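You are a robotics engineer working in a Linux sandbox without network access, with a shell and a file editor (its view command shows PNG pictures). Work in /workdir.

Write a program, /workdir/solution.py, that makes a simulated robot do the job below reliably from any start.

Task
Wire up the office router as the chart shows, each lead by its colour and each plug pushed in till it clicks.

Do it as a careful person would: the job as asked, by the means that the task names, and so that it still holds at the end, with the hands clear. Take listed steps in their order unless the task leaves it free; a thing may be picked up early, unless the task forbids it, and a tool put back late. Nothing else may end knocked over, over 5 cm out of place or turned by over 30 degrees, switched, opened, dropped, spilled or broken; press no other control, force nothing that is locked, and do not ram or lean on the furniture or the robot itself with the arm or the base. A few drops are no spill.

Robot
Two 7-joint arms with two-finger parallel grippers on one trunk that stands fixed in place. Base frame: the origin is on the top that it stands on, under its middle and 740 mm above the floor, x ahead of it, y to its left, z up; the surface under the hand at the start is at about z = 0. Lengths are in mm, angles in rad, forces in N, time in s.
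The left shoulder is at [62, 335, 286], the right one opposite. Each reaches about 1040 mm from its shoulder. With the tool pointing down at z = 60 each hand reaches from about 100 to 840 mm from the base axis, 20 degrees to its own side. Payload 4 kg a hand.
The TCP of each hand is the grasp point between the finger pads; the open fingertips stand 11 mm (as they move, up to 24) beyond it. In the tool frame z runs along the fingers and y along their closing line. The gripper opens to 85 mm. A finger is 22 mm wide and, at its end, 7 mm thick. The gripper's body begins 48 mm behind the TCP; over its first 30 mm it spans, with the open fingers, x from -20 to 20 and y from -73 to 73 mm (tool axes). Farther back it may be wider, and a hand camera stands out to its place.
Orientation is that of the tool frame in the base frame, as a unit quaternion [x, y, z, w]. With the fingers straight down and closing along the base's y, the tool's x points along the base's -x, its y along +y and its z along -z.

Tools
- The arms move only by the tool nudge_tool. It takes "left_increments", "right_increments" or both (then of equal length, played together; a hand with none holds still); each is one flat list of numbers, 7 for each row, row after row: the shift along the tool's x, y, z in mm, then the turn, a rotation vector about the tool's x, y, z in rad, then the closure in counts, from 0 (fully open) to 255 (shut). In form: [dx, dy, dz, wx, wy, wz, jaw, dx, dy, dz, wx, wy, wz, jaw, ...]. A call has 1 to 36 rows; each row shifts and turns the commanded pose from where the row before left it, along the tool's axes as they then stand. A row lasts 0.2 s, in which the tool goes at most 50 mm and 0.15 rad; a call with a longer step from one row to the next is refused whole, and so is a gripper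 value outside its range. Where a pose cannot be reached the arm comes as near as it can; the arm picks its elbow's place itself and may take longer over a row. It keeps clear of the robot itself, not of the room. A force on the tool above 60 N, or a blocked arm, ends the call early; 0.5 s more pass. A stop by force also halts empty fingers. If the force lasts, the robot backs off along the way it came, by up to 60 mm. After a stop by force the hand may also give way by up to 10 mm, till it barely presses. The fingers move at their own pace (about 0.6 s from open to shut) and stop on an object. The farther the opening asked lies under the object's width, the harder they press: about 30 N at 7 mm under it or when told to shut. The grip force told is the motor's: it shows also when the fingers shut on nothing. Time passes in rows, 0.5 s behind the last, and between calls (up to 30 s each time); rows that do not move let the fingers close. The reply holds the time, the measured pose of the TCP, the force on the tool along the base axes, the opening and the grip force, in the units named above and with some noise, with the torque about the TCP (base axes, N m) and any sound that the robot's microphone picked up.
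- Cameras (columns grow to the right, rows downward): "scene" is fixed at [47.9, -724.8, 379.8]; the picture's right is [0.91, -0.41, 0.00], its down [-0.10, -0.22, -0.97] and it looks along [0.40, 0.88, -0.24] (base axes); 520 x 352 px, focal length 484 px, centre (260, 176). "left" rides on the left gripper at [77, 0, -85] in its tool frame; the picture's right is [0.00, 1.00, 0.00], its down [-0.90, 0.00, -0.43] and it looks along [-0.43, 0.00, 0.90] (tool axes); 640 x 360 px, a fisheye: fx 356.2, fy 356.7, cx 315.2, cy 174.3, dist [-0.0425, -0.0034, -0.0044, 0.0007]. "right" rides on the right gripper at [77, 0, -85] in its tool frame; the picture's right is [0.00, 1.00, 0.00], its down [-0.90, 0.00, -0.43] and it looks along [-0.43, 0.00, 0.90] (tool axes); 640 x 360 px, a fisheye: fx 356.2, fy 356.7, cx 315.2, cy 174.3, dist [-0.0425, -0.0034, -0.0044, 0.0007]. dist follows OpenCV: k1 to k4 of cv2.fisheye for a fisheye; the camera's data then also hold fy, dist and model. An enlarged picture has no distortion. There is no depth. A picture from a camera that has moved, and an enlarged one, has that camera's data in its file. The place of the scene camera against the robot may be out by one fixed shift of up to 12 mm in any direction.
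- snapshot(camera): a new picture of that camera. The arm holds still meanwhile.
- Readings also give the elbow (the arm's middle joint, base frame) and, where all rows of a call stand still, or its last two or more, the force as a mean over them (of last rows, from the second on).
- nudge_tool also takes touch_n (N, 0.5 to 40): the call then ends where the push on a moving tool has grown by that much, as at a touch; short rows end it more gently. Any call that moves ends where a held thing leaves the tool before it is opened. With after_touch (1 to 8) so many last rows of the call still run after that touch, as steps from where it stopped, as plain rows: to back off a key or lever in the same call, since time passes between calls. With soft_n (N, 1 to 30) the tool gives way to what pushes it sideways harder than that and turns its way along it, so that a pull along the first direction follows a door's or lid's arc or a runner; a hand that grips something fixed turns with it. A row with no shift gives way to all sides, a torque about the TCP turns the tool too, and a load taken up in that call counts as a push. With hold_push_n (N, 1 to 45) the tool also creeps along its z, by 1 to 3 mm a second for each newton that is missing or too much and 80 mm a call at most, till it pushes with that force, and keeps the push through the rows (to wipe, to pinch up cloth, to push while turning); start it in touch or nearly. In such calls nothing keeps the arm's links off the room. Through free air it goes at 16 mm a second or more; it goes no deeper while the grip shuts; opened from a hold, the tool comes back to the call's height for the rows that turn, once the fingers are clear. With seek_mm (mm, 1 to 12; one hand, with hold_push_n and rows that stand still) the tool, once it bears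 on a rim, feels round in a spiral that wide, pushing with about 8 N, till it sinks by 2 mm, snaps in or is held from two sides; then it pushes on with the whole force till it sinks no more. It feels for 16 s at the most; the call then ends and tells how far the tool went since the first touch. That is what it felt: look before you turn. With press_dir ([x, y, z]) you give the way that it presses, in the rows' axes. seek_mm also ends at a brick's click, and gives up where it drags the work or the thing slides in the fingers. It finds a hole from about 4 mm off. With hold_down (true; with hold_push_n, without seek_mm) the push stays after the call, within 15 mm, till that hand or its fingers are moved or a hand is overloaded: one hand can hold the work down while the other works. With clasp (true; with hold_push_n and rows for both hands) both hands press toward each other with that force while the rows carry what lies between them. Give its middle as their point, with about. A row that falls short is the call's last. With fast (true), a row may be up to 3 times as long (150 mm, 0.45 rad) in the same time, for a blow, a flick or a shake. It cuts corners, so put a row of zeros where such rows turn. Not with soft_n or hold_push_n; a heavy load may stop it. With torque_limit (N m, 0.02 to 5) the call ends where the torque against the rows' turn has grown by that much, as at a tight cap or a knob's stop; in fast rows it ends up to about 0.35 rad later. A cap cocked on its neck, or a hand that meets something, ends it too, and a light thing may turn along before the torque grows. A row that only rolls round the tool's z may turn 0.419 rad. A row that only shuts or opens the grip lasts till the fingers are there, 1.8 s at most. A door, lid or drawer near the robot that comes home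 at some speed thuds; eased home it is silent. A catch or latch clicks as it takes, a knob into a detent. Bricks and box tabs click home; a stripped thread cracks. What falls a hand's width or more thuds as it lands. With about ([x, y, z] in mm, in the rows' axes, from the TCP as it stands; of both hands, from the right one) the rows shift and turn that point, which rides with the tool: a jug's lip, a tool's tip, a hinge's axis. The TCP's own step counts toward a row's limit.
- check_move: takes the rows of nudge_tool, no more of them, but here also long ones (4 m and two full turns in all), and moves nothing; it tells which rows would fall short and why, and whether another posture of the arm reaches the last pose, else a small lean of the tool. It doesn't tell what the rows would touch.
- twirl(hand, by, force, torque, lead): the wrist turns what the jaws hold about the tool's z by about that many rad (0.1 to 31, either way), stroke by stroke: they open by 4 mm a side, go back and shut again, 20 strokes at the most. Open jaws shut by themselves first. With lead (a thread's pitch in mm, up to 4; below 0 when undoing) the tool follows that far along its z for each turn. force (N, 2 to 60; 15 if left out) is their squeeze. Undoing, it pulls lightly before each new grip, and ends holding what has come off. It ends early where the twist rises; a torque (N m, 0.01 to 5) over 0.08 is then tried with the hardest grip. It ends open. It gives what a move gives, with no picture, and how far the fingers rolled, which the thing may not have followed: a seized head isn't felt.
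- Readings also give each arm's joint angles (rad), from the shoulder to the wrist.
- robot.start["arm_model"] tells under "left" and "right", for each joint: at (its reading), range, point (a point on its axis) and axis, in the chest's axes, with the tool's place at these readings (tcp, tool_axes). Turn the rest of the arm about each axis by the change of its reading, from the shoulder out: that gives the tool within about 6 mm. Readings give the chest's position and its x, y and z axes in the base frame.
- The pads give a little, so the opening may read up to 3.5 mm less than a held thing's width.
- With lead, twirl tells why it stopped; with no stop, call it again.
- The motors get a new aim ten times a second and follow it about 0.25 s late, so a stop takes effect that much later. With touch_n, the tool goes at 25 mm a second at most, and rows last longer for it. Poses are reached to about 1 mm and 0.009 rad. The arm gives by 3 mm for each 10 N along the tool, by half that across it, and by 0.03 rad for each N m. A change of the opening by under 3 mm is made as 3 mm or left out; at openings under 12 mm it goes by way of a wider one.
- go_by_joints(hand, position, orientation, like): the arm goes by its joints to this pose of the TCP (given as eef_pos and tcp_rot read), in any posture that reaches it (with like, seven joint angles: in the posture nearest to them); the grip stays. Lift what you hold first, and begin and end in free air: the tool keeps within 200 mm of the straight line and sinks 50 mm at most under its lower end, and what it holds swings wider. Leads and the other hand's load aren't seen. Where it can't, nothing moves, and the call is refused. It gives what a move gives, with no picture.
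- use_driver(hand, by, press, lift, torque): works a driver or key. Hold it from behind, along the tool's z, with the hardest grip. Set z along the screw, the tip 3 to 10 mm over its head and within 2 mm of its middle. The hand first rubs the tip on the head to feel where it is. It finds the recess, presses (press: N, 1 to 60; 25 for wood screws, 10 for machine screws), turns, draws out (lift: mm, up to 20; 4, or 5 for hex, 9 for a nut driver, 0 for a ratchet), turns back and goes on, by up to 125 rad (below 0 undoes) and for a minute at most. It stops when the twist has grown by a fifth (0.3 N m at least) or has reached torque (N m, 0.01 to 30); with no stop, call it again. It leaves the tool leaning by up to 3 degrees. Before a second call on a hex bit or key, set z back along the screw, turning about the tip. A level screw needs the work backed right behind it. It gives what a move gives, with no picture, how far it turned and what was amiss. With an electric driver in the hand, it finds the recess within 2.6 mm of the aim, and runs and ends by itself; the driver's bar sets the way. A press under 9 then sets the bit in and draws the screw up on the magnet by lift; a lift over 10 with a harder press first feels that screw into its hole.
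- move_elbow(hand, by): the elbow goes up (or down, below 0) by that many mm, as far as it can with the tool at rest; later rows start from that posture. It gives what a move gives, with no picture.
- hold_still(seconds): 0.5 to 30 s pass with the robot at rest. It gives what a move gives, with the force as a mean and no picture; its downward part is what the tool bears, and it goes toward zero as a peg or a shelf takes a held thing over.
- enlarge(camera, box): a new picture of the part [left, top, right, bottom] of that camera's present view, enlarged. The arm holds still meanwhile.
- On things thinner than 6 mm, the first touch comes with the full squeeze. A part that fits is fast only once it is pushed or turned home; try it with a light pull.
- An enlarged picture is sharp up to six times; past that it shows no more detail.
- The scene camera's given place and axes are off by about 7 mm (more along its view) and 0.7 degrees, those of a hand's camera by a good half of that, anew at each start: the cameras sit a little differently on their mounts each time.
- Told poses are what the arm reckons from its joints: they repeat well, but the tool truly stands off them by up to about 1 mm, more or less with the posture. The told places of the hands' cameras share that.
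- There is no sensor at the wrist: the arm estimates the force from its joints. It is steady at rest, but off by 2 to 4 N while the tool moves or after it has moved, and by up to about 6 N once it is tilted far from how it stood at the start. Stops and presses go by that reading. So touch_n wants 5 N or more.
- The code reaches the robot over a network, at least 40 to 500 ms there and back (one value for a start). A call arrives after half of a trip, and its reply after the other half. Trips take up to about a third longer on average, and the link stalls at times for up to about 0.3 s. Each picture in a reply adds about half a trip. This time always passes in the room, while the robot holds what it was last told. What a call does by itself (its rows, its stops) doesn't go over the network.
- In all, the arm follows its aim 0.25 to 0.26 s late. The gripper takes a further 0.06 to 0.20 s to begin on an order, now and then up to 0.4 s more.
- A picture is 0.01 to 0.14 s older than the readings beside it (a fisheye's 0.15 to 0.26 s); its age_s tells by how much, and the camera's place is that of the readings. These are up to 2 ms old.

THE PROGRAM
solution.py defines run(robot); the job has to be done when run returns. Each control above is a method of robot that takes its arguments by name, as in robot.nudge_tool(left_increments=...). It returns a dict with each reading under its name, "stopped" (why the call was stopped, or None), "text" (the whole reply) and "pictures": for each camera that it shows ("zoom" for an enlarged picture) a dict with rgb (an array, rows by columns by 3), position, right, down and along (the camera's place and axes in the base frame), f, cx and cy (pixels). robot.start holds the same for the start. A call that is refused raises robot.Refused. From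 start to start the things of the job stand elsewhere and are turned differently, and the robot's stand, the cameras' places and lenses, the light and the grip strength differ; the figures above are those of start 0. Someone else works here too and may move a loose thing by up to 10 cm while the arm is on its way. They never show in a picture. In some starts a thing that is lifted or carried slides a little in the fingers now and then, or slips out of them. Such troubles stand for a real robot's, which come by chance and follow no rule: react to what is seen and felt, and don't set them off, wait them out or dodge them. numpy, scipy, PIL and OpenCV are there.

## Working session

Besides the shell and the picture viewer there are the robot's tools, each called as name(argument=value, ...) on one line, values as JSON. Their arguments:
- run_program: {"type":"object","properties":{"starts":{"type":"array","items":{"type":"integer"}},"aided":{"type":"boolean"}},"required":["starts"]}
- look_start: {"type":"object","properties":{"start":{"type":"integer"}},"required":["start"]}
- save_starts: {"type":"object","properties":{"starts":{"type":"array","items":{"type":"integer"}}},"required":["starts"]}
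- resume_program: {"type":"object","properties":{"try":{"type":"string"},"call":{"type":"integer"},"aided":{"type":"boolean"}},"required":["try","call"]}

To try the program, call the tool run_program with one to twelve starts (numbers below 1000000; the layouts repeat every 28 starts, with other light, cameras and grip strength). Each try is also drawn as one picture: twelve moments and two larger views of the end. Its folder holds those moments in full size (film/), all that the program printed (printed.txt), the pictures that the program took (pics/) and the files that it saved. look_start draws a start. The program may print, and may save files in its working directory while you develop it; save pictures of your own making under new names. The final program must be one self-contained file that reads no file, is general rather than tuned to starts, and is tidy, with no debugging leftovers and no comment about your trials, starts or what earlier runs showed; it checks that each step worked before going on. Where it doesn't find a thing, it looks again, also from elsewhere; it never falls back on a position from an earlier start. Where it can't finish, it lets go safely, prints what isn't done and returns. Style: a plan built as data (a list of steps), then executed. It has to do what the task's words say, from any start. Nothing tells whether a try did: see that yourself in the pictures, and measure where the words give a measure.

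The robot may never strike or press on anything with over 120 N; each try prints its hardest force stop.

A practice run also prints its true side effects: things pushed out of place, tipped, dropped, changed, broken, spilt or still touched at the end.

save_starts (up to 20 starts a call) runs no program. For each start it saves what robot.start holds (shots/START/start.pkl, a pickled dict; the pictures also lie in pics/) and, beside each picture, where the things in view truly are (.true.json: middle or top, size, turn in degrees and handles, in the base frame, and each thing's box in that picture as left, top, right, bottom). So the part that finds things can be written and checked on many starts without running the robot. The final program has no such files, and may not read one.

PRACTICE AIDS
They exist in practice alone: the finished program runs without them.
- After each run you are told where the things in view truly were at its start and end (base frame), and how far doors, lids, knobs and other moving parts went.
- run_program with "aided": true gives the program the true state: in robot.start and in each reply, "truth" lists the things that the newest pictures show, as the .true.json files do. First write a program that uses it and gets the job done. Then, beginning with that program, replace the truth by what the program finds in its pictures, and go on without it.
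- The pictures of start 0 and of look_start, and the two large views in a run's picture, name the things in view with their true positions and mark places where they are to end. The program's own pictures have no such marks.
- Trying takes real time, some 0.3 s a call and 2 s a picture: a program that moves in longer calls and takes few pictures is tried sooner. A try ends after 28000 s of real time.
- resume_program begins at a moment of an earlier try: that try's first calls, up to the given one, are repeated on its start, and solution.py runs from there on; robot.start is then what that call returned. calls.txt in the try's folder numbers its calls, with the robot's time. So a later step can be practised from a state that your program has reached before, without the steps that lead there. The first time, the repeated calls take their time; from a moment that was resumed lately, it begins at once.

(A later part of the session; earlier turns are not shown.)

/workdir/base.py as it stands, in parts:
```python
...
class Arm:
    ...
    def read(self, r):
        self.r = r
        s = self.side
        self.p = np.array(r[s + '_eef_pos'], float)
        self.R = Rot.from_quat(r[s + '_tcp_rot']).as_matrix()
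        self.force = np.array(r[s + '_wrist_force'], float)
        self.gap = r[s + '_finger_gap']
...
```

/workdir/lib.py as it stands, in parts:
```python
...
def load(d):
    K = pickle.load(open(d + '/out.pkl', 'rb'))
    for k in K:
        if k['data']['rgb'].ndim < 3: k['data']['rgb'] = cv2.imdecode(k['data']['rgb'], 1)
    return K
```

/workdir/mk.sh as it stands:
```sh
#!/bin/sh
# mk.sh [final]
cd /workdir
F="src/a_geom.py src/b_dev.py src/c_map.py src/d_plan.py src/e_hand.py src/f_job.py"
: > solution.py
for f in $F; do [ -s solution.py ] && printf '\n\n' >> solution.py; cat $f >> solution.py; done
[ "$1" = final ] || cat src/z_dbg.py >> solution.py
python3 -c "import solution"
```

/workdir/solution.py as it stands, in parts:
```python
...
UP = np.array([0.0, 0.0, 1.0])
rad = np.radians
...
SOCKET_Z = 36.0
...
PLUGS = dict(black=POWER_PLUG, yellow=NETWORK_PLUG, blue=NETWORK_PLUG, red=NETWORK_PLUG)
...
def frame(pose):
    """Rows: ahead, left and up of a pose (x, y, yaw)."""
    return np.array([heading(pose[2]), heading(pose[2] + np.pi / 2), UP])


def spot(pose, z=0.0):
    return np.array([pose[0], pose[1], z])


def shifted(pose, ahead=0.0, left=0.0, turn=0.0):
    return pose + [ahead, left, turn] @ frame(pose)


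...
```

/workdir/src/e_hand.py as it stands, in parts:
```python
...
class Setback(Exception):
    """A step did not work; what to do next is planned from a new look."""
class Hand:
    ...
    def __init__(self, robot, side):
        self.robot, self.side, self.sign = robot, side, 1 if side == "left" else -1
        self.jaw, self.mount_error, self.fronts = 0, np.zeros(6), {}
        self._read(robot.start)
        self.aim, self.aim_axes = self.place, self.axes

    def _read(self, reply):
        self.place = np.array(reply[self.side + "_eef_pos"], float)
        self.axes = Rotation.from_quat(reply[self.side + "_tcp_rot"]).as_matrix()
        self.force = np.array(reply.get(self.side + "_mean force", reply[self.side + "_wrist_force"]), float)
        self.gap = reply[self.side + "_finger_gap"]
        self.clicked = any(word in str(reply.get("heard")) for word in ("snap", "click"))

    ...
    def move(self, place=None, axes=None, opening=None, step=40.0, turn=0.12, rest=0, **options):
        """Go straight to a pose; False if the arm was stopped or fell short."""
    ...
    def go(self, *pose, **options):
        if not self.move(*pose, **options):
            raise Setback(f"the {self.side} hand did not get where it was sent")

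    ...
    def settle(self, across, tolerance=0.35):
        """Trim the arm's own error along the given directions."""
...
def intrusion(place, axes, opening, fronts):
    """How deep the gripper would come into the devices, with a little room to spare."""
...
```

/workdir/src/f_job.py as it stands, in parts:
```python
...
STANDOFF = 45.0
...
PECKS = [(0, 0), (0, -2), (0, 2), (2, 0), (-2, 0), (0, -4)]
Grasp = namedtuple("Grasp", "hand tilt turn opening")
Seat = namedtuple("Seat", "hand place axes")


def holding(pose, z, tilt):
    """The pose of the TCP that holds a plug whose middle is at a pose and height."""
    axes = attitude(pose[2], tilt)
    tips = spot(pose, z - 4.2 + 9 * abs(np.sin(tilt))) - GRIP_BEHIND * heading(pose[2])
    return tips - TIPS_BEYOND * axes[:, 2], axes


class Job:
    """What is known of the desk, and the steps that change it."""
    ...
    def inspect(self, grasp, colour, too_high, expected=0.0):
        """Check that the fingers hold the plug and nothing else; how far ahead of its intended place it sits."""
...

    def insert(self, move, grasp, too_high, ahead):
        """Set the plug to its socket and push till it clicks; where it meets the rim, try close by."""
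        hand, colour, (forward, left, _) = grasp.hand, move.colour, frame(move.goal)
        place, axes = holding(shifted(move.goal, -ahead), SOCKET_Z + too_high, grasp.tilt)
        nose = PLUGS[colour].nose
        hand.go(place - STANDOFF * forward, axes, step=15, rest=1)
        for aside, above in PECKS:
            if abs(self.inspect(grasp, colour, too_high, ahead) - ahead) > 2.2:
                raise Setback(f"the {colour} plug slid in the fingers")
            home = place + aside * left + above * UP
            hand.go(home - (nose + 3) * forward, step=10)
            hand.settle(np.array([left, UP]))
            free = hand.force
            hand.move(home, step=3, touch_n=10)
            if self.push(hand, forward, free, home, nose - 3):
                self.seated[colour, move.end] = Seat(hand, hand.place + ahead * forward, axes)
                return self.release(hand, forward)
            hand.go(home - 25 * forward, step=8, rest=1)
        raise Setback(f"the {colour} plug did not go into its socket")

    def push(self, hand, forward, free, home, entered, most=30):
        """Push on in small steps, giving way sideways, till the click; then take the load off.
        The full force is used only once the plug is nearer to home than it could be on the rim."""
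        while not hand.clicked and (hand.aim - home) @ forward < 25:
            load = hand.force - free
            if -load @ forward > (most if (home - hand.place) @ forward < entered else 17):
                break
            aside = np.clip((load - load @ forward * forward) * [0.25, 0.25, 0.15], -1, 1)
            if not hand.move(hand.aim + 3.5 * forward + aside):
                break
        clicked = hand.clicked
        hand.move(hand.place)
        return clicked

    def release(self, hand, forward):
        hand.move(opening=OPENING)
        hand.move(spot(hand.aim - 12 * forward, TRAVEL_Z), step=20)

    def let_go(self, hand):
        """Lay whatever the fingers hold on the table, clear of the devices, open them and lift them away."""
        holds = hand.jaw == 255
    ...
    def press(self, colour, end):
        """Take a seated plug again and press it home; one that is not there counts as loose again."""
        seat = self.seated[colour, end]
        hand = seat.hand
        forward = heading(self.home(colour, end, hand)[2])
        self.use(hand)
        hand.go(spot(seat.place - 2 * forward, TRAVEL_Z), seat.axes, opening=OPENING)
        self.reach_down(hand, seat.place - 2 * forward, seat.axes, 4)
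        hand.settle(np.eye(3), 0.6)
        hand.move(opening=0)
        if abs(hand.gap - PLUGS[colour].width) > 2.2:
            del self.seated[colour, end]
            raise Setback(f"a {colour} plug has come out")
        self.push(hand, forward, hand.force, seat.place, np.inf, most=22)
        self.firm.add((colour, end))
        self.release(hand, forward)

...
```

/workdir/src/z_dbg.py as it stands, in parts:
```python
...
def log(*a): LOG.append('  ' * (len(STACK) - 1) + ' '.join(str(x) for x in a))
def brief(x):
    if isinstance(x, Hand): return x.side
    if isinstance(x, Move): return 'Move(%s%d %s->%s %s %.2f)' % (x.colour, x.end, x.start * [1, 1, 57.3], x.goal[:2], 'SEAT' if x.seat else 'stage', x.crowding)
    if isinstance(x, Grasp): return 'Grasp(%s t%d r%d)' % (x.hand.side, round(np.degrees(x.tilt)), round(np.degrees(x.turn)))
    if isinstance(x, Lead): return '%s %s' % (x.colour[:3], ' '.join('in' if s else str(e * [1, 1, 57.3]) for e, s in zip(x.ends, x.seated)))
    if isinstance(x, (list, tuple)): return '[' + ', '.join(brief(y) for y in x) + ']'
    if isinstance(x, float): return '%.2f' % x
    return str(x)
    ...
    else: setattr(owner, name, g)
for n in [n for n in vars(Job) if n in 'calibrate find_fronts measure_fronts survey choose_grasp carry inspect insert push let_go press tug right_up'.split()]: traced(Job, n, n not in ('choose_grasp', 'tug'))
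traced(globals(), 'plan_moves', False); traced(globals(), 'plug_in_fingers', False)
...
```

View /workdir/v/a.png

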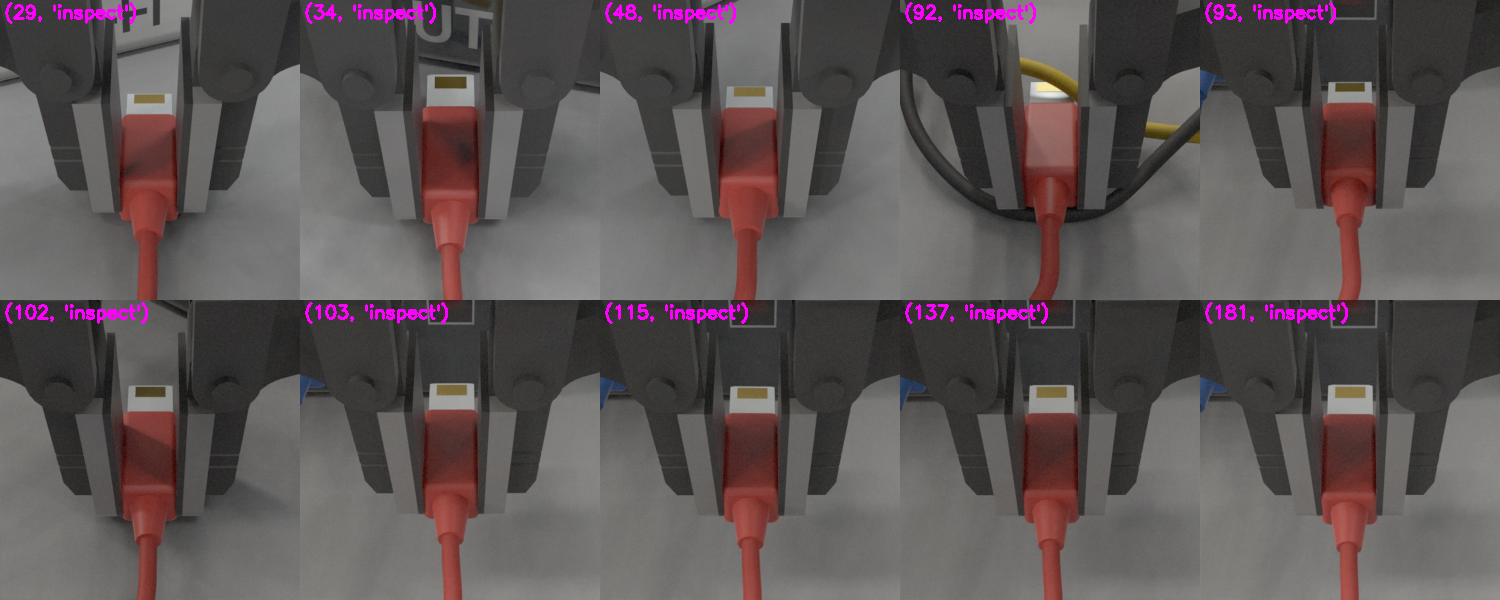

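```bash
cd /workdir && sed -n 855,1000p runs/014_start36/log.txt | sed 's/ J \[.*//' | cut -c1-170
```

```text
  =choose_grasp [Move(red0 [386.3 -48.6  37. ]->[431.9 -48.8] SEAT 0.31), Grasp(left t0 r0)]
  #559 662s l [383.2 -50.9 149.7] F [ 0.   0.3 -1.9] g 22.4   
  pic 101 T: red(388,-48,8,37,85)
  #561 663s l [384.5 -50.7  71.2] F [ 0.8 -1.  -1.6] g 22.4   
  #562 666s l [384.4 -50.4  26.3] F [ 0.4 -1.  -0.9] g 22.4   
  #563 667s l [384.5 -50.4  26.3] F [ 0.3 -0.9 -0.8] g 13.9   
  >inspect [Grasp(left t0 r0), red, 0.00]
    pic 102 T: red(388,-48,8,36,85)
    >plug_in_fingers 
    =plug_in_fingers [0.77, 0.00]
  =inspect 0.77
  #565 668s l [385.1 -50.3  38.6] F [ 0.1 -0.5 -2.8] g 13.9   
  #566 669s l [384.8 -51.   80.1] F [-1.8 -0.3 -1.1] g 13.9   
  #567 671s l [384.4 -48.3  79.6] F [-2.6  0.4 -1.1] g 13.9   
  >insert [Move(red0 [387.7 -48.7  36.3]->[432.3 -48.3] SEAT 0.31), Grasp(left t0 r0), 0.00, 0.77]
    #568 672s l [382.4 -48.8  55.5] F [ 1.2 -1.   0.1] g 13.9   
    >inspect [Grasp(left t0 r0), red, 0.00, 0.77]
      pic 103 T: red(387,-49,37,0,85)
      >plug_in_fingers 
      =plug_in_fingers [0.77, 0.00]
    =inspect 0.77
    #570 674s l [412.4 -48.3  55. ] F [-0.6 -1.7 -0.8] g 13.9   
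    #571 674s l [412.2 -48.4  56.3] F [-0.3 -0.1 -0.3] g 13.9   
    #572 675s l [412.2 -48.4  56.1] F [-0.3 -0.1 -0.3] g 13.9   
    #573 677s l [421.8 -48.2  56.5] F [-2.1 -1.1  0.2] g 13.9  stopped in row 6 (left hand): the force on the tool changed by as much as was asked; the commanded pose now
    >push [left, [1. 0. 0.], [-0.3 -0.1 -0.3], [428.  -48.3  55.8], 10.00]
      #574 678s l [421.9 -48.3  56.6] F [-7.5  1.2  4. ] g 13.9   
      #575 679s l [422.1 -48.2  56.8] F [-11.7   1.1   3.2] g 13.9   
      #576 680s l [422.2 -48.2  56.9] F [-17.    1.6   4.6] g 13.9   
      #577 680s l [422.6 -48.4  57.1] F [-20.8   2.6   4.6] g 13.9   
      #578 681s l [422.7 -48.4  57.3] F [-25.5   2.8   6.1] g 13.9   
      #579 682s l [423.  -48.4  57.4] F [-30.1   3.2   6.8] g 13.9   
      #580 683s l [423.4 -48.2  57.4] F [-34.9   2.6   5.9] g 13.9   
      #581 683s l [422.7 -48.3  56.3] F [-2.7 -0.5 -1.5] g 13.9   
    =push False
    #582 685s l [403.  -48.   54.7] F [ 1.3 -1.  -0.8] g 13.9   
    >inspect [Grasp(left t0 r0), red, 0.00, 0.77]
      pic 104 T: red(407,-48,36,0,85)
      >plug_in_fingers 
      =plug_in_fingers [0.43, 0.00]
    =inspect 0.43
    #584 686s l [412.3 -48.3  52.9] F [ 1.4  1.5 -0.7] g 13.9   
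    #585 686s l [411.8 -48.4  54. ] F [ 0.5 -0.1  0. ] g 13.9   
    #586 688s l [416.3 -49.2  54.2] F [ 0.3 -0.6  0. ] g 13.9  stopped in row 6 (left hand): the force on the tool changed by as much as was asked; the commanded pose now
    >push [left, [1. 0. 0.], [ 0.5 -0.1  0. ], [428.  -48.3  53.8], 10.00]
      #587 689s l [416.2 -49.1  53.6] F [-5.7 -0.6  0.8] g 13.9   
      #588 690s l [416.3 -49.2  53.7] F [-9.3  1.6  3.8] g 13.9   
      #589 690s l [416.5 -49.2  53.9] F [-13.3   0.7   3.1] g 13.9   
      #590 691s l [416.7 -49.2  54. ] F [-18.8   1.3   4.9] g 13.9   
      #591 692s l [415.9 -48.4  53.6] F [-0.9 -0.3 -2.3] g 13.9   
    =push False
    #592 693s l [403.2 -47.7  53.5] F [ 1.8 -0.9 -1.7] g 13.9   
    >inspect [Grasp(left t0 r0), red, 0.00, 0.77]
      pic 105 T: red(407,-48,35,0,85)
      >plug_in_fingers 
      =plug_in_fingers [0.43, 0.00]
    =inspect 0.43
    #594 694s l [412.4 -46.9  57.4] F [-0.2  1.1  0.8] g 13.9   
    #595 695s l [412.6 -48.7  57.4] F [ 0.  -0.5 -0.2] g 13.9   
    #596 696s l [412.2 -48.2  58.3] F [ 0.  -0.8 -0.6] g 13.9   
    #597 696s l [412.2 -48.2  58.1] F [ 0.  -0.8 -0.6] g 13.9   
    #598 698s l [422.  -48.2  56.6] F [ 3.2 -1.9 -4.4] g 13.9  stopped in row 6 (left hand): the force on the tool changed by as much as was asked; the commanded pose now
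    >push [left, [1. 0. 0.], [ 0.  -0.8 -0.6], [428.  -48.3  57.8], 10.00]
      #599 699s l [422.1 -48.3  56.7] F [-2.8  0.4 -2.5] g 13.9   
      #600 700s l [422.2 -48.3  56.8] F [-8.6  1.7  0.4] g 13.9   
      #601 701s l [422.3 -48.3  56.8] F [-13.7   2.1   3. ] g 13.9   
      #602 701s l [422.4 -48.3  57. ] F [-18.6   1.5   3.2] g 13.9   
      #603 702s l [422.7 -48.1  57. ] F [-20.8   0.2   2.8] g 13.9   
      #604 703s l [422.9 -48.   57.1] F [-26.1   0.6   4.1] g 13.9   
      #605 704s l [423.2 -48.1  57.2] F [-29.4   1.3   2.7] g 13.9   
      #606 704s l [424.  -48.2  57. ] F [-34.6   2.6   3.5] g 13.9   
      #607 705s l [423.4 -48.4  55.7] F [ 2.4 -3.  -6.1] g 13.9   
    =push False
    #608 706s l [401.5 -48.   58.9] F [-0.7  0.3  0.2] g 13.9   
    >inspect [Grasp(left t0 r0), red, 0.00, 0.77]
      pic 106 T: red(405,-48,40,0,85)
      >plug_in_fingers 
      =plug_in_fingers [-0.23, 0.00]
    =inspect -0.23
    #610 707s l [410.1 -45.8  56.6] F [ 0.7  0.4 -1. ] g 13.9   
    #611 708s l [410.8 -47.2  55.5] F [0.3 1.1 0.1] g 13.9   
    #612 709s l [410.2 -45.7  57.1] F [-0.2 -0.2 -0.6] g 13.9   
    #613 710s l [410.3 -45.8  55.3] F [ 0.6  0.6 -1.4] g 13.9   
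    #614 710s l [410.3 -46.7  55.7] F [ 0.4 -0.6 -1.7] g 13.9   
    #615 712s l [422.6 -47.9  56.4] F [-7.4 -2.5  2. ] g 13.9   
    >push [left, [1. 0. 0.], [ 0.4 -0.6 -1.7], [428.  -46.3  55.8], 10.00]
      #616 713s l [422.7 -47.9  56.5] F [-12.   -1.5   1.5] g 13.9   
      #617 714s l [422.9 -48.   56.7] F [-18.4   1.4   3.9] g 13.9   
      #618 714s l [423.1 -47.9  56.8] F [-21.6   0.1   3. ] g 13.9   
      #619 715s l [423.4 -48.2  57.2] F [-25.9   1.2   4.6] g 13.9   
      #620 716s l [423.7 -48.2  57.3] F [-30.9   1.3   4.3] g 13.9   
      #621 717s l [423.  -48.2  56.3] F [-0.6 -3.  -3.3] g 13.9   
    =push False
    #622 718s l [402.1 -46.4  55.5] F [ 1.1 -1.9  0.5] g 13.9   
    >inspect [Grasp(left t0 r0), red, 0.00, 0.77]
      pic 107 T: red(406,-46,37,0,85)
      >plug_in_fingers 
      =plug_in_fingers [-0.23, 0.00]
    =inspect -0.23
    #624 719s l [410.4 -50.4  55.2] F [ 0.5  0.2 -0.7] g 13.9   
    #625 720s l [410.4 -50.5  56.4] F [ 0.5 -0.2 -0.8] g 13.9   
    #626 721s l [410.4 -50.5  56.3] F [ 0.5 -0.1 -0.8] g 13.9   
    #627 722s l [410.4 -50.   55. ] F [ 1.3 -0.1 -0.9] g 13.9   
    #628 722s l [410.4 -50.4  56. ] F [ 1.5 -0.2 -1.6] g 13.9   
    #629 724s l [416.3 -50.8  55.8] F [-1.7  1.7 -1.1] g 13.9  stopped in row 6 (left hand): the force on the tool changed by as much as was asked; the commanded pose now
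    >push [left, [1. 0. 0.], [ 1.5 -0.2 -1.6], [428.  -50.3  55.8], 10.00]
      #630 725s l [416.2 -50.9  55.9] F [-5.3 -1.2  0.9] g 13.9   
      #631 726s l [416.4 -50.9  56.1] F [-10.4   0.9   0.8] g 13.9   
      #632 726s l [416.5 -50.8  56.2] F [-15.3   1.2   2.4] g 13.9   
      #633 727s l [416.6 -50.8  56.3] F [-21.1   1.1   3.6] g 13.9   
      #634 728s l [416.1 -50.8  55.8] F [-2.3 -0.7 -1. ] g 13.9   
    =push False
    #635 729s l [403.2 -49.7  56.1] F [-1.2 -0.2 -3.1] g 13.9   
    >inspect [Grasp(left t0 r0), red, 0.00, 0.77]
      pic 108 T: red(407,-50,38,0,85)
      >plug_in_fingers 
      =plug_in_fingers [-0.23, 0.00]
    =inspect -0.23
    #637 730s l [412.  -47.9  51.9] F [-0.1  0.1 -2.4] g 13.9   
    #638 731s l [411.8 -48.   52. ] F [-0.1  0.1 -2.4] g 13.9   
    #639 732s l [411.7 -48.   52. ] F [-0.1  0.1 -2.4] g 13.9   
    #640 732s l [412.1 -48.1  51.4] F [-0.4 -0.6 -1.7] g 13.9   
    #641 733s l [411.5 -49.2  51.9] F [-1.3 -1.4 -1.5] g 13.9   
    #642 735s l [416.5 -49.8  52.1] F [-0.5 -0.5 -3.8] g 13.9  stopped in row 6 (left hand): the force on the tool changed by as much as was asked; the commanded pose now
    >push [left, [1. 0. 0.], [-1.3 -1.4 -1.5], [428.  -48.3  51.8], 10.00]
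      #643 736s l [416.6 -49.5  52. ] F [-6.9 -0.8 -0.5] g 13.9   
      #644 736s l [416.5 -49.6  51.7] F [-11.7  -1.6   0.6] g 13.9   
      #645 737s l [416.7 -49.7  51.8] F [-15.4  -0.2   2.6] g 13.9   
      #646 738s l [416.8 -49.7  52. ] F [-21.2   0.4   2.8] g 13.9   
      #647 739s l [416.5 -48.8  51.7] F [-3.4  0.  -0.7] g 13.9   
    =push False
    #648 740s l [403.6 -47.5  51.6] F [ 0.5 -0.5 -1.1] g 13.9   
    !! the red plug did not go into its socket
  !! the red plug did not go into its socket
>let_go [left]
  #649 741s l [381.8 -46.9  51.7] F [ 0.5  0.8 -1.5] g 13.9   
  #650 743s l [381.8 -47.2  29.4] F [-0.8  1.2 -0.8] g 13.9   
  #651 744s l [381.8 -47.3  29.4] F [-0.8  1.1 -0.7] g 29.7   
  #652 745s l [381.6 -46.7  65.5] F [-0.3 -1.4 -0.4] g 29.7   
  #653 746s l [381.8 -46.8 149.6] F [ 0.  -1.4 -1.4] g 59.7   
>survey []
  #654 748s l [369.2 -22.9 280.3] F [ 0.4  0.  -0.8] g 85.1   
  #655 750s l [356.8   0.  410.4] F [ 2.1  0.4 -0.7] g 85.1   
  pic 109 T: bla(431,243,37,1,88) bla(431,88,36,1,90) yel(433,197,36,0,90) yel(433,45,35,-1,92) blu(433,-5,36,0,90) blu(323,-191,7,-40,90) red(386,-48,8,39,85) red(433,-2
  pic 110 T: bla(431,243,37,1,88) bla(431,88,36,1,90) yel(433,197,36,0,90) yel(433,45,35,-1,92) blu(433,-5,36,0,90) blu(323,-191,7,-40,90) red(386,-48,8,39,85) red(433,-2
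=survey [bla in in, yel in in, blu in [ 320.  -189.7  -40.6], red [383.3 -47.3  39. ] in]
```

```bash
cd /workdir && python3 - <<'E'
from lib import *
K=load('runs/014_start36')
for i in (92,102,103,104,115,181):
    for t in K[i]['truth']:
        if 'red' in t['name'] and np.linalg.norm((t['centre']-K[i]['place'])[:2])<30: print(i,t)
E
cat lib.py
```

```text
92 {'name': 'red plug', 'centre': [316.0, 58.0, 9.0], 'size': [14.0, 13.0, 50.0], 'yaw': -4.0, 'tilt': 79, 'foot_top_z': [-3.0, 20.0]}
102 {'name': 'red plug', 'centre': [388.0, -48.0, 8.0], 'size': [14.0, 13.0, 50.0], 'yaw': -54.0, 'tilt': 85, 'foot_top_z': [-1.0, 16.0]}
103 {'name': 'red plug', 'centre': [387.0, -49.0, 37.0], 'size': [14.0, 13.0, 50.0], 'yaw': -90.0, 'tilt': 85, 'foot_top_z': [28.0, 46.0]}
104 {'name': 'red plug', 'centre': [407.0, -48.0, 36.0], 'size': [14.0, 13.0, 50.0], 'yaw': -90.0, 'tilt': 85, 'foot_top_z': [28.0, 45.0]}
115 {'name': 'red plug', 'centre': [388.0, -48.0, 37.0], 'size': [14.0, 13.0, 50.0], 'yaw': -90.0, 'tilt': 85, 'foot_top_z': [28.0, 45.0]}
181 {'name': 'red plug', 'centre': [388.0, -47.0, 36.0], 'size': [14.0, 13.0, 50.0], 'yaw': -90.0, 'tilt': 88, 'foot_top_z': [28.0, 43.0]}
import pickle, glob, time, sys
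import numpy as np
exec(''.join(open(f).read() for f in ['src/a_geom.py','src/b_dev.py','src/c_map.py','src/d_plan.py']))
np.set_printoptions(precision=1, suppress=True, linewidth=220)
def view_of(k):
    place, axes = mount(k['err'])
    return View(k['data'], k['place'] + k['axes'] @ place, axes @ k['axes'].T)
def truths(*ks):
    return list({tuple(t['centre']): (t['name'].split()[0], np.r_[t['centre'][:2], rad(t['yaw'] + 90)], t['centre'][2]) for k in ks for t in k['truth'] if 'plug' in t['name']}.values())
def paint(F):
    m = F.maps
    im = np.dstack([m['red'] + m['yellow'] + .6 * m['black'], m['yellow'] + .3 * m['blue'] + .6 * m['black'], m['blue'] + .6 * m['black']])
    return (np.clip(im, 0, 1) * 255).astype(np.uint8).transpose(1, 0, 2).copy()
COLOURS = tuple(PLUGS)
def load(d):
    K = pickle.load(open(d + '/out.pkl', 'rb'))
    for k in K:
        if k['data']['rgb'].ndim < 3: k['data']['rgb'] = cv2.imdecode(k['data']['rgb'], 1)
    return K
```

```bash
cd /workdir && cat > t15.py <<'E'
import re, glob, sys
for d in sorted(sum((glob.glob('runs/' + a) for a in sys.argv[1:]), [])):
    L = open(d + '/log.txt').read().split('\n')
    i = 0
    while i < len(L):
        if '>insert' in L[i]:
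            head = L[i].strip(); j = i + 1; out = []; tilts = []
            while j < len(L) and L[j].startswith('    '):
                m = re.search(r'pic (\d+) T: (.*)', L[j])
                if m:
                    col = re.search(r'Move\((...)', head).group(1)
                    t = re.findall(col + r'\(([-\d,]+)\)', m.group(2))
                    if t: tilts.append((m.group(1), t[0]))
                if '>push' in L[j]:
                    hx = float(re.findall(r'\[\s*([-\d.]+)', L[j])[-1]) if 0 else float(re.findall(r'\[\s*([-\d.]+)', L[j])[2])
                    k = j + 1; fm = 0; x = None
                    while '=push' not in L[k]:
                        mm = re.search(r'\[\s*([-\d.]+).*?F \[\s*([-\d.]+)', L[k])
                        if mm and -float(mm.group(2)) > fm: fm = -float(mm.group(2)); x = float(mm.group(1))
                        k += 1
                    out.append('%s(%s,%.0f)' % ('OK' if 'True' in L[k] else 'x', '%.1f' % (hx - x) if x else '-', fm))
                j += 1
            t0 = int(tilts[0][1].split(',')[-1]) if tilts else 90
            if len(out) > 1 or abs(t0 - 90) >= 2: print(d[5:], re.search(r'Move\((\w+)', head).group(1), re.search(r'Grasp\(.*', head).group(0), tilts[:1], ' '.join(out))
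            i = j
        else: i += 1
E
python3 t15.py '012_*' '013_*' '014_*' '011_*' '010_*' 2>&1 | cut -c1-220
```

```text
Traceback (most recent call last):
  File "/workdir/t15.py", line 3, in <module>
    L = open(d + '/log.txt').read().split('\n')
        ~~~~^^^^^^^^^^^^^^^^
FileNotFoundError: [Errno 2] No such file or directory: 'runs/010_start1/log.txt'
```

```bash
cd /workdir && python3 t15.py '012_*' '013_*' '014_*'  2>&1 | cut -c1-220
```

```text
Traceback (most recent call last):
  File "/workdir/t15.py", line 24, in <module>
    if len(out) > 1 or abs(t0 - 90) >= 2: print(d[5:], re.search(r'Move\((\w+)', head).group(1), re.search(r'Grasp\(.*', head).group(0), tilts[:1], ' '.join(out))
                                                                                                 ^^^^^^^^^^^^^^^^^^^^^^^^^^^^^^^^^^^
AttributeError: 'NoneType' object has no attribute 'group'
```

```bash
cd /workdir && sed -i "s/re.search(r'Grasp\\\\(.\*', head).group(0)/head[-45:]/" t15.py && python3 t15.py '012_*' '013_*' '014_*'  2>&1 | cut -c1-220
```

```text
012_start1 black1 ->[432.1  87.6] SEAT 0.00), 0.00, 0.30, 1.73] [('25', '385,88,36,0,93')] OK(3.2,14)
012_start1 yellow1 ->[432.3  44.6] SEAT 0.03), 0.00, 0.90, 1.30] [('57', '388,44,30,0,110')] 
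012_start2 blue0 >[432.4  -5.3] SEAT 0.00), 0.00, -2.10, 1.30] [('48', '387,-3,32,0,92')] OK(3.9,18)
012_start5 black1 ->[432.3  88.4] SEAT 0.00), 0.00, 0.40, 0.07] [('39', '386,88,36,0,92')] OK(4.1,16)
012_start5 yellow0 >[432.9 197.1] SEAT 1.65), 0.00, 0.60, -2.37] [('54', '390,196,35,0,92')] OK(4.9,13)
012_start8 black0 ->[432.2 242.7] SEAT 0.21), 0.00, 2.00, 3.07] [('54', '384,242,39,0,86')] x(1.9,36)
012_start8 red0 [433.  -47.9] SEAT 0.39), 0.00, -0.90, -1.03] [('125', '387,-47,35,0,84')] x(5.4,35)
013_start21 black0 ] SEAT 0.00), Grasp(right t0 r0), 0.10, 0.13] [('16', '387,243,36,0,93')] OK(4.5,14)
013_start21 yellow1 ] SEAT 0.47), Grasp(right t0 r0), 1.20, 1.77] [('61', '387,46,37,0,86')] OK(3.6,27)
013_start5 black0 SEAT 0.01), Grasp(right t0 r0), -0.50, -0.20] [('16', '387,243,36,0,92')] OK(4.5,15)
013_start5 black1 SEAT 0.03), Grasp(right t0 r0), -0.40, -1.20] [('36', '386,88,37,0,82')] x(4.0,34) x(4.5,31)
013_start5 red0 ] SEAT 0.40), Grasp(left t0 r0), -0.50, 0.10] [('86', '388,-48,35,0,93')] OK(3.6,22)
013_start5 blue0  SEAT 0.18), Grasp(left t0 r0), -0.10, -0.90] [('112', '388,-5,35,0,94')] OK(4.4,21)
013_start5 black1 SEAT 0.35), Grasp(right t0 r0), -0.60, -1.53] [('244', '387,88,34,0,93')] OK(5.3,16)
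014_start32 black1  SEAT 0.04), Grasp(right t0 r0), -0.70, 0.60] [('21', '387,88,35,-1,92')] OK(5.1,14)
014_start34 red0  SEAT 0.00), Grasp(right t24 r0), 0.21, 2.43] [('55', '386,1,36,0,88')] x(1.0,31) x(10.0,14) x(0.9,28) x(2.0,30) x(10.0,18) x(9.4,30)
014_start36 black0 ] SEAT 1.66), Grasp(left t0 r0), -0.40, 0.60] [('66', '386,243,37,0,85')] x(2.6,35) x(8.7,23) x(2.8,35) x(3.1,36) x(8.9,18) x(9.1,20)
014_start36 black0  SEAT 0.27), Grasp(left t0 r0), -0.10, -0.40] [('85', '387,243,37,0,86')] x(1.9,33) x(9.8,18) x(1.3,33) OK(1.1,21)
014_start36 red0 3] SEAT 3.32), Grasp(left t0 r0), 2.00, 3.43] [('93', '387,-48,39,1,79')] x(9.4,34) x(10.4,22) x(5.4,33) x(10.0,21) x(9.2,35) x(10.4,18)
014_start36 red0 3] SEAT 0.31), Grasp(left t0 r0), 0.00, 0.77] [('103', '387,-49,37,0,85')] x(4.6,35) x(11.3,19) x(4.0,35) x(4.3,31) x(11.4,21) x(11.2,21)
014_start36 red0  SEAT 0.00), Grasp(left t0 r0), -0.40, -0.23] [('115', '388,-48,37,0,85')] x(5.6,32) x(12.2,17) x(5.1,33) x(11.8,19) x(12.4,21) x(12.3,21)
014_start36 red0  SEAT 0.20), Grasp(left t0 r0), -0.50, -0.57] [('125', '388,-48,36,1,85')] x(12.0,22) x(12.2,20) x(5.6,32) x(11.3,17) x(12.7,19) x(12.3,19)
014_start36 red0  SEAT 0.00), Grasp(left t0 r0), -0.40, -0.23] [('137', '388,-48,36,0,87')] x(4.4,33) x(11.9,21) x(4.4,33) x(5.2,30) x(11.8,19) x(12.2,19)
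014_start36 red0 ] SEAT 0.21), Grasp(left t0 r0), -0.50, 0.10] [('147', '387,-48,37,0,85')] x(5.1,34) x(11.8,20) x(5.0,31) x(5.1,30) x(5.0,31) x(11.9,20)
014_start36 red0 ] SEAT 0.00), Grasp(left t0 r0), -0.20, 0.43] [('159', '387,-48,37,0,83')] x(4.7,34) x(11.0,20) x(4.2,33) x(4.4,32) x(11.2,20) x(10.9,18)
014_start36 red0 3] SEAT 0.11), Grasp(left t0 r0), 0.00, 0.43] [('169', '388,-48,37,0,86')] x(3.9,34) x(11.6,19) x(4.2,30) x(12.1,18) x(12.0,19) x(11.9,20)
014_start36 red0  SEAT 0.00), Grasp(left t0 r0), -0.50, -0.57] [('181', '388,-47,36,0,88')] OK(4.9,24)
014_start36 blue1 ] SEAT 0.50), Grasp(left t13 r0), 1.49, 3.10] [('186', '384,-171,38,0,98')] x(7.5,31) x(7.2,34) x(7.6,32) x(7.4,33) x(7.6,31) x(0.2,33)
014_start55 black0 ] SEAT 0.00), Grasp(right t0 r0), 0.00, 0.27] [('16', '388,243,35,0,92')] OK(5.0,13)
014_start55 red0  SEAT 0.01), Grasp(right t0 r0), -0.30, 1.10] [('35', '387,-48,36,0,92')] OK(3.8,13)
014_start55 blue0 3] SEAT 0.01), Grasp(left t0 r0), 0.00, 0.43] [('55', '387,-5,36,0,92')] OK(3.0,15)
```

```bash
cd /workdir && awk '/#40[0-9] |#4[1-4][0-9] /' runs/014_start36/log.txt | sed 's/ J \[.*//' | cut -c1-130; grep -n -A45 "pic 55 T" runs/014_start34/log.txt | sed 's/ J \[.*//' | cut -c1-130; sed -n 1,30p src/b_dev.py
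```

```text
    #400 513s l [415.7 243.   55.9] F [-1.1 -0.4 -0.2] g 13.2   
    #401 513s l [415.5 243.1  55.9] F [-1.5 -0.3 -0.4] g 12.9   
    #402 514s l [416.2 242.4  55.3] F [-1.9  0.1 -0.2] g 12.9   
    #403 515s l [415.8 242.7  55.8] F [-0.3 -0.7 -1.3] g 12.9   
    #404 516s l [420.8 242.8  56.7] F [-3.6 -1.5 -1.1] g 12.9  stopped in row 5 (left hand): the force on the tool changed by as m
      #405 517s l [421.2 242.8  56.7] F [-8.2 -1.1  2.9] g 12.9   
      #406 518s l [423.  242.8  56.8] F [-9.7 -1.1  2.6] g 12.9   
      #407 519s l [424.  243.   57.1] F [-14.7  -0.6   4.4] g 12.9   
      #408 520s l [424.5 243.   57.3] F [-18.5  -0.9   4. ] g 12.9   
      #409 520s l [424.9 242.8  57.2] F [-21.5  -1.2  -0.2] g 12.9   
      #410 521s l [426.3 242.9  57.3] F [-27.9  -0.9   5.7] g 12.9   
      #411 522s l [426.7 242.9  57.5] F [-32.8  -0.9   5. ] g 12.9   
      #412 523s l [426.1 242.8  56.4] F [-2.5  0.5 -2.7] g 12.9   
    #413 524s l [403.7 242.3  55.2] F [-1.  -0.4 -1.1] g 12.9   
    #415 525s l [415.3 242.   52.6] F [0.1 0.3 0.4] g 12.9   
    #416 526s l [415.8 243.   53.8] F [-0.2  0.1 -1.1] g 12.9   
    #417 528s l [418.4 242.9  52.8] F [-1.   0.  -1.3] g 12.9  stopped in row 5 (left hand): the force on the tool changed by as m
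      #418 528s l [418.5 242.9  53.2] F [-4.9  0.5 -0.2] g 12.9   
      #419 529s l [418.7 243.   53. ] F [-10.    0.    0.2] g 12.9   
      #420 530s l [418.8 243.   53.2] F [-17.7   0.6   2.6] g 12.9   
      #421 531s l [418.4 242.7  54. ] F [-2.7 -0.8 -1.9] g 12.9   
    #422 532s l [403.8 242.6  54.3] F [ 0.4 -1.4 -3.3] g 12.9   
    #424 533s l [416.4 242.8  58.5] F [-0.5 -0.2 -0.5] g 12.9   
    #425 534s l [416.1 243.   58.6] F [-0.8 -0.1 -0.1] g 12.9   
    #426 534s l [416.2 242.8  57.4] F [-1.7  0.3 -0.4] g 12.9   
    #427 536s l [422.8 242.9  56.4] F [-1.7 -0.3 -1.9] g 12.9  stopped in row 5 (left hand): the force on the tool changed by as m
      #428 537s l [422.8 242.8  56.4] F [-6.4 -0.2  0.6] g 12.9   
      #429 538s l [423.1 242.8  56.5] F [-12.1  -0.1   3. ] g 12.9   
      #430 538s l [423.9 242.6  56.9] F [-14.7  -0.3   3.7] g 12.9   
      #431 539s l [424.6 242.7  56.8] F [-20.7  -0.6   4.7] g 12.9   
      #432 540s l [426.6 242.5  56.8] F [-22.1  -0.6   0.9] g 12.9   
      #433 541s l [426.8 242.6  57. ] F [-27.5  -1.9   3.6] g 12.9   
      #434 542s l [427.3 242.6  57. ] F [-32.6  -1.3   3.5] g 12.9   
      #435 542s l [426.4 242.6  56.3] F [-2.1 -0.2 -4.1] g 12.9 snap  
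    #436 544s l [403.8 242.3  58.4] F [ 0.3  0.  -0.3] g 12.9 pop  
    #438 545s l [415.7 244.5  55.7] F [-0.8 -2.3 -0.2] g 12.9   
    #439 546s l [423.  242.9  56.8] F [-10.1  -3.3   1.6] g 12.9   
      #440 547s l [424.2 243.   56.8] F [-13.7  -3.1   3.7] g 12.9   
      #441 548s l [424.7 243.1  56.9] F [-17.7  -3.4   3.7] g 12.9   
      #442 549s l [426.9 243.1  56.7] F [-20.6  -2.5   6.2] g 12.9   
      #443 549s l [427.5 243.   57.1] F [-21.4  -3.1  -2.3] g 12.9 snap  
      #444 550s l [427.6 242.8  56.1] F [ 0.  -1.6 -2.8] g 12.9   
    #445 551s l [427.3 242.5  57.6] F [ 0.7 -0.9 -1.4] g 21.4   
    #446 553s l [415.4 242.9 151.5] F [-1.8  1.4 -0.8] g 21.4   
  #447 554s l [386.1 121.2 281.1] F [-0.6  0.4 -0.7] g 85.1   
  #448 557s l [356.3  -0.2 409.8] F [ 1.3  0.8 -0.6] g 85.1   
397:      pic 55 T: red(386,1,36,0,88)
398-      >plug_in_fingers 
399-      =plug_in_fingers [2.10, 0.00]
400-    =inspect 2.10
401-    #251 344s r [403.2   0.9  57.6] F [ 4.  -1.9 -2.2] g 14.0   
402-    #252 346s r [409.5   1.   57.2] F [ 3.9 -1.  -2. ] g 14.0  stopped in row 5 (right hand): the force on the tool changed by
403-    >push [right, [1. 0. 0.], [ 4.  -1.9 -2.2], [418.8   1.   57.6], 10.00]
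404-      #253 346s r [411.5   1.9  58.2] F [ 0.6 -2.1  0.8] g 14.0   
405-      #254 347s r [414.7   1.6  58.4] F [-1.6 -1.6 -1.2] g 14.0   
406-      #255 348s r [415.6   1.8  58.4] F [-6.3 -1.7 -0.6] g 14.0   
407-      #256 349s r [416.6   1.6  58.5] F [-9.8 -2.9  0.8] g 14.0   
408-      #257 350s r [417.1   1.7  58.5] F [-15.8  -3.2   2.3] g 14.0   
409-      #258 350s r [417.5   1.7  58.6] F [-19.6  -4.5   3.4] g 14.0   
410-      #259 351s r [417.6   1.7  58.7] F [-25.3  -4.9   3.8] g 14.0   
411-      #260 352s r [417.8   1.6  58.8] F [-30.7  -5.    3.5] g 14.0   
412-      #261 353s r [417.4   1.7  58.1] F [ 1.6 -1.2 -3.5] g 14.0   
413-    =push False
414-    #262 354s r [394.2   0.4  58.1] F [ 4.9 -1.4 -2.5] g 14.0   
415-    >inspect [Grasp(right t24 r0), red, 0.21, 2.43]
416-      pic 56 T: red(406,1,37,0,88)
417-      >plug_in_fingers 
418-      =plug_in_fingers [1.77, 0.00]
419-    =inspect 1.77
420-    #264 355s r [403.4   0.9  56.3] F [ 3.5 -1.7 -1.9] g 14.0   
421-    #265 356s r [403.3   0.9  55.4] F [ 3.7 -0.7 -1.7] g 14.0   
422-    #266 358s r [408.5   1.3  55.5] F [ 3.9 -0.8 -1.6] g 14.0  stopped in row 6 (right hand): the force on the tool changed by
423-    >push [right, [1. 0. 0.], [ 3.7 -0.7 -1.7], [418.8   1.   55.6], 10.00]
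424-      #267 359s r [408.6   1.3  55.7] F [-2.6 -1.  -0.2] g 14.0   
425-      #268 359s r [408.7   1.3  55.7] F [-8.6 -2.2  1.7] g 14.0   
426-      #269 360s r [408.8   1.5  55.6] F [-13.7  -2.3   2. ] g 14.0   
427-      #270 361s r [408.5   0.7  55.1] F [ 1.1 -1.5 -1.5] g 14.0   
428-    =push False
429-    #271 362s r [393.8   0.3  55.7] F [ 4.6 -2.4 -2.9] g 14.0   
430-    >inspect [Grasp(right t24 r0), red, 0.21, 2.43]
431-      pic 57 T: red(406,1,35,0,88)
432-      >plug_in_fingers 
433-      =plug_in_fingers [2.10, 0.00]
434-    =inspect 2.10
435-    #273 363s r [402.5   0.7  59.3] F [ 3.2 -2.6 -2.8] g 14.0   
436-    #274 364s r [402.9   0.6  59.8] F [ 2.9 -2.6 -3.2] g 14.0   
437-    #275 365s r [402.9   0.6  59.7] F [ 2.8 -2.6 -3.1] g 14.0   
438-    #276 365s r [402.6   1.7  59.8] F [ 3.6 -2.  -1.4] g 14.0   
439-    #277 366s r [403.    0.5  59.3] F [ 3.9 -1.8 -1.8] g 14.0   
440-    #278 368s r [415.3   1.3  58.4] F [-2.7 -1.6 -1.4] g 14.0   
441-    >push [right, [1. 0. 0.], [ 3.9 -1.8 -1.8], [418.8   1.   59.6], 10.00]
442-      #279 369s r [416.1   1.5  58.2] F [-7.5 -3.3 -0.2] g 14.0   
SOCKET_Z = 36.0
LABEL_WIDTH = {"12 V": 24.8, "LINE": 27.5, "WAN": 28.8, "LAN": 24.5, "LAN 1": 33.9, "LAN 2": 33.9}
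# Each device's front: its width and height, the width of its printed name, the grey levels of
# face, socket rim and print, and how far each socket lies to the left of the middle.
DEVICES = {
    "OUTLET": dict(width=104, height=64, name=64.8, greys=(1.0, 0.75, 0.0), sockets={"12 V": 23, "LINE": -23}),
    "ROUTER": dict(width=200, height=64, name=68.3, greys=(0.1, 0.8, 1.0),
                   sockets={"12 V": 68, "WAN": 25, "LAN 1": -25, "LAN 2": -68}),
    "WI-FI": dict(width=80, height=120, name=40.1, greys=(1.0, 0.75, 0.0), sockets={"LAN": 0}),
    "PHONE": dict(width=120, height=90, name=56.9, greys=(0.4, 0.8, 1.0), sockets={"LAN": 30}),
}
FRONT_TOP, FRONT_BOTTOM = 60, 5


def lettering(text, width, height):
    """Bold capitals that fill a box of that many pixels."""
    glyphs = []
    for letter in text:
        canvas = np.zeros((140, 140), np.uint8)
        cv2.putText(canvas, letter, (20, 110), cv2.FONT_HERSHEY_SIMPLEX, 4, 255, 19)
        x, _, w, _ = cv2.boundingRect(canvas)
        w = 12 if letter == " " else w
        wide = {"I": 20, "-": 36, "1": 66, "2": 66, "L": 70, "E": 76, "F": 70, "T": 80, "P": 78, "W": 130, " ": 24}
        glyphs += [cv2.resize(canvas[12:116, x:x + w], (wide.get(letter, 90), 104)), np.zeros((104, 11), np.uint8)]
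    word = np.hstack(glyphs[:-1]).astype(np.float32) / 255
    return cv2.resize(word, (round(width), round(height)), interpolation=cv2.INTER_AREA)


def draw_front(name, scale):
    """What a device's front looks like from ahead, in pixels of 1 / scale mm."""
```

```bash
cd /workdir && grep -c " pop" runs/01[234]_*/log.txt; python3 - <<'E'
s = open('src/f_job.py').read()
old = s[s.index('    def insert(self'):s.index('    def release(self')]
new = '''    def insert(self, move, grasp, too_high, ahead):
        """Set the plug to its socket and push till it clicks; where it meets the rim, try close by."""
        hand, colour, (forward, left, _) = grasp.hand, move.colour, frame(move.goal)
        place, axes = holding(shifted(move.goal, -ahead), SOCKET_Z + too_high, grasp.tilt)
        nose = PLUGS[colour].nose
        tip = axes.T @ (spot(shifted(move.goal, PLUGS[colour].front + nose), SOCKET_Z) - place)
        hand.go(place - STANDOFF * forward, axes, step=15, rest=1)
        for aside, above in PECKS:
            if abs(self.inspect(grasp, colour, too_high, ahead) - ahead) > 2.2:
                raise Setback(f"the {colour} plug slid in the fingers")
            home = place + aside * left + above * UP
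            hand.go(home - (nose + 3) * forward, step=10)
            hand.settle(np.array([left, UP]))
            push = Push(forward, hand.force, home, nose - 2.5, 25)
            hand.clicked = False
            hand.move(home, step=3, touch_n=10)
            if self.push(hand, push):
                self.rock(hand, push, tip)
            hand.move(hand.place)
            if hand.clicked:
                self.seated[colour, move.end] = Seat(hand, hand.place + ahead * forward, hand.aim_axes)
                return self.release(hand, forward)
            hand.go(home - 25 * forward, axes, step=8, rest=1)
        raise Setback(f"the {colour} plug did not go into its socket")

    def push(self, hand, push):
        """Push on in small steps, giving way sideways, till the click; True if the plug is in the hole but sticks.
        The full force is used only once the plug is nearer to home than it could be on the rim."""
        while not hand.clicked and (hand.aim - push.home) @ push.way < 25:
            load = hand.force - push.free
            entered = (push.home - hand.place) @ push.way < push.entered
            if -load @ push.way > (push.most if entered else 17):
                return entered
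            aside = np.clip((load - load @ push.way * push.way) * [0.25, 0.25, 0.15], -1, 1)
            if not hand.move(hand.aim + 3.5 * push.way + aside):
                break
        return False

    def rock(self, hand, push, tip):
        """A plug that lay aslant is held aslant and won't latch: keep pushing, and swing it about its tip."""
        level = hand.aim_axes
        for pitch in ROCKING:
            axes = Rotation.from_rotvec(pitch * np.cross(push.way, UP)).as_matrix() @ level
            shift = (hand.aim_axes - axes) @ tip
            if not hand.clicked and not intrusion(hand.place + shift, axes, hand.gap, self.fronts):
                hand.move(hand.aim + shift, axes, turn=0.035)
                self.push(hand, push)

'''
s = s.replace(old, new)
s = s.replace('''        self.push(hand, forward, hand.force, seat.place, np.inf, most=22)
''', '''        hand.clicked = False
        self.push(hand, Push(forward, hand.force, seat.place, np.inf, 22))
        hand.move(hand.place)
''')
s = s.replace('''Grasp = namedtuple''', '''ROCKING = rad([4, 8, 4, 0, -4, -8, 0])
Grasp = namedtuple''', 1)
s = s.replace('''Seat = namedtuple("Seat", "hand place axes")
''', '''Seat = namedtuple("Seat", "hand place axes")
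# A push along a way: the force read when free, the TCP's place at home, how far short of that a plug
# is already in the hole, and the most force to use there.
Push = namedtuple("Push", "way free home entered most")
''')
open('src/f_job.py', 'w').write(s)
s = open('src/e_hand.py').read()
s = s.replace('self.jaw, self.mount_error, self.fronts = 0, np.zeros(6), {}', 'self.jaw, self.clicked, self.mount_error, self.fronts = 0, False, np.zeros(6), {}')
s = s.replace('self.clicked = any(word', 'self.clicked |= any(word')
open('src/e_hand.py', 'w').write(s)
s = open('src/z_dbg.py').read()
s = s.replace('tug right_up', 'tug rock')
s = s.replace("    if isinstance(x, Lead)", "    if isinstance(x, Push): return '%s %s %s' % (x.way, x.free, x.home)\n    if isinstance(x, Lead)")
open('src/z_dbg.py', 'w').write(s)
E
./mk.sh && cat >> solution.py <<'E'
_insert = Job.insert
DELTAS = [-5, 5, -8, 8, -11, 11, -6, 6]
def insert(self, move, grasp, too_high, ahead):
    d = DELTAS.pop(0) if DELTAS else 0
    log('DELTA', d)
    return _insert(self, move, grasp._replace(tilt=grasp.tilt + rad(d)), too_high, ahead)
Job.insert = insert
E
cat brief.py
```

```text
runs/012_start1/log.txt:0
runs/012_start14/log.txt:0
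runs/012_start2/log.txt:0
runs/012_start3/log.txt:0
runs/012_start5/log.txt:0
runs/012_start8/log.txt:0
runs/013_start15/log.txt:15
runs/013_start21/log.txt:2
runs/013_start5/log.txt:25
runs/014_start32/log.txt:0
runs/014_start34/log.txt:0
runs/014_start36/log.txt:1
runs/014_start52/log.txt:0
runs/014_start54/log.txt:0
runs/014_start55/log.txt:0
import sys, re, glob
# compact digest of a run's log: one line a step
def digest(d, full=False):
    L = open(d + '/log.txt').read().split('\n')
    out, cur = [], None
    for l in L:
        s = l.strip()
        if re.match(r'>(carry|press|tug|right_up)\b', s) and len(l) - len(s) <= 2:
            cur = [s.split()[0][1:] if not s.startswith('>press') else s[1:]]; out.append(cur); pecks = 0
        if cur is None: continue
        if s.startswith('=choose_grasp'):
            cur.append(re.sub(r'\s+', ' ', s[14:]).replace('Move', '').replace('Grasp', ''))
        elif s.startswith('=plug_in_fingers'):
            m = re.findall(r'-?[\d.]+|None', s); cur.append('i(%s,%.2f)' % (m[0], float(m[1])))
        elif s.startswith('!!'):
            if s not in cur: cur.append(s)
        elif s.startswith('#'):
            n = s.split()[0]
            if not any(c.startswith('#') for c in cur): cur.append(n)
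            if 'snap' in s or 'click' in s: cur.append('snap')
            if 'thud' in s: cur.append('THUD')
            if 'stopped' in s and 'as much as was asked' not in s: cur.append('STOP[' + s[s.index('stopped'):][:90] + ']')
            elif 'stopped' in s: cur.append('t')
            if 'out of reach' in s: cur.append('REACH')
            if 'REFUSED' in s: cur.append('REFUSED')
            if 'check' in s: cur.append('chk')
    return out
if __name__ == '__main__':
    ALL = '-a' in sys.argv
    for pat in sys.argv[1:]:
        for d in sorted(glob.glob('runs/' + pat)):
            print('==', d)
            D = digest(d)
            print(len([c for c in D if c[0] == 'carry']), 'carries', len([c for c in D if c[0].startswith('press')]), 'presses')
            for c in D:
                t = ' '.join(c)
                odd = re.search(r'!!|THUD|STOP|REACH|REFUSED|chk|^tug|^right|^press.*snap|t t t', t)
                if ALL or odd: print(t[:230])
```

```bash
cd /workdir && grep -B6 " pop" runs/013_start21/log.txt | sed 's/ J \[.*//' | cut -c1-130 | head -20
```

```text
    pic 81 T: red(433,-48,36,0,90)
    >plug_in_fingers 
    =plug_in_fingers [7.43, 0.00]
    !! the fingers hold the red plug askew, or a cord with it
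  !! the fingers hold the red plug askew, or a cord with it
>let_go [right]
  #430 645s r [382.4 -47.3  55.6] F [ 2.  -1.4  1.4] g 14.1 pop  
--
    pic 84 T: yel(433,45,36,0,90)
    >plug_in_fingers 
    =plug_in_fingers [6.77, 0.00]
    !! the fingers hold the yellow plug askew, or a cord with it
  !! the fingers hold the yellow plug askew, or a cord with it
>let_go [right]
  #459 682s r [381.7  45.3  56. ] F [ 3.2 -0.2  0.3] g 14.1 pop  
```

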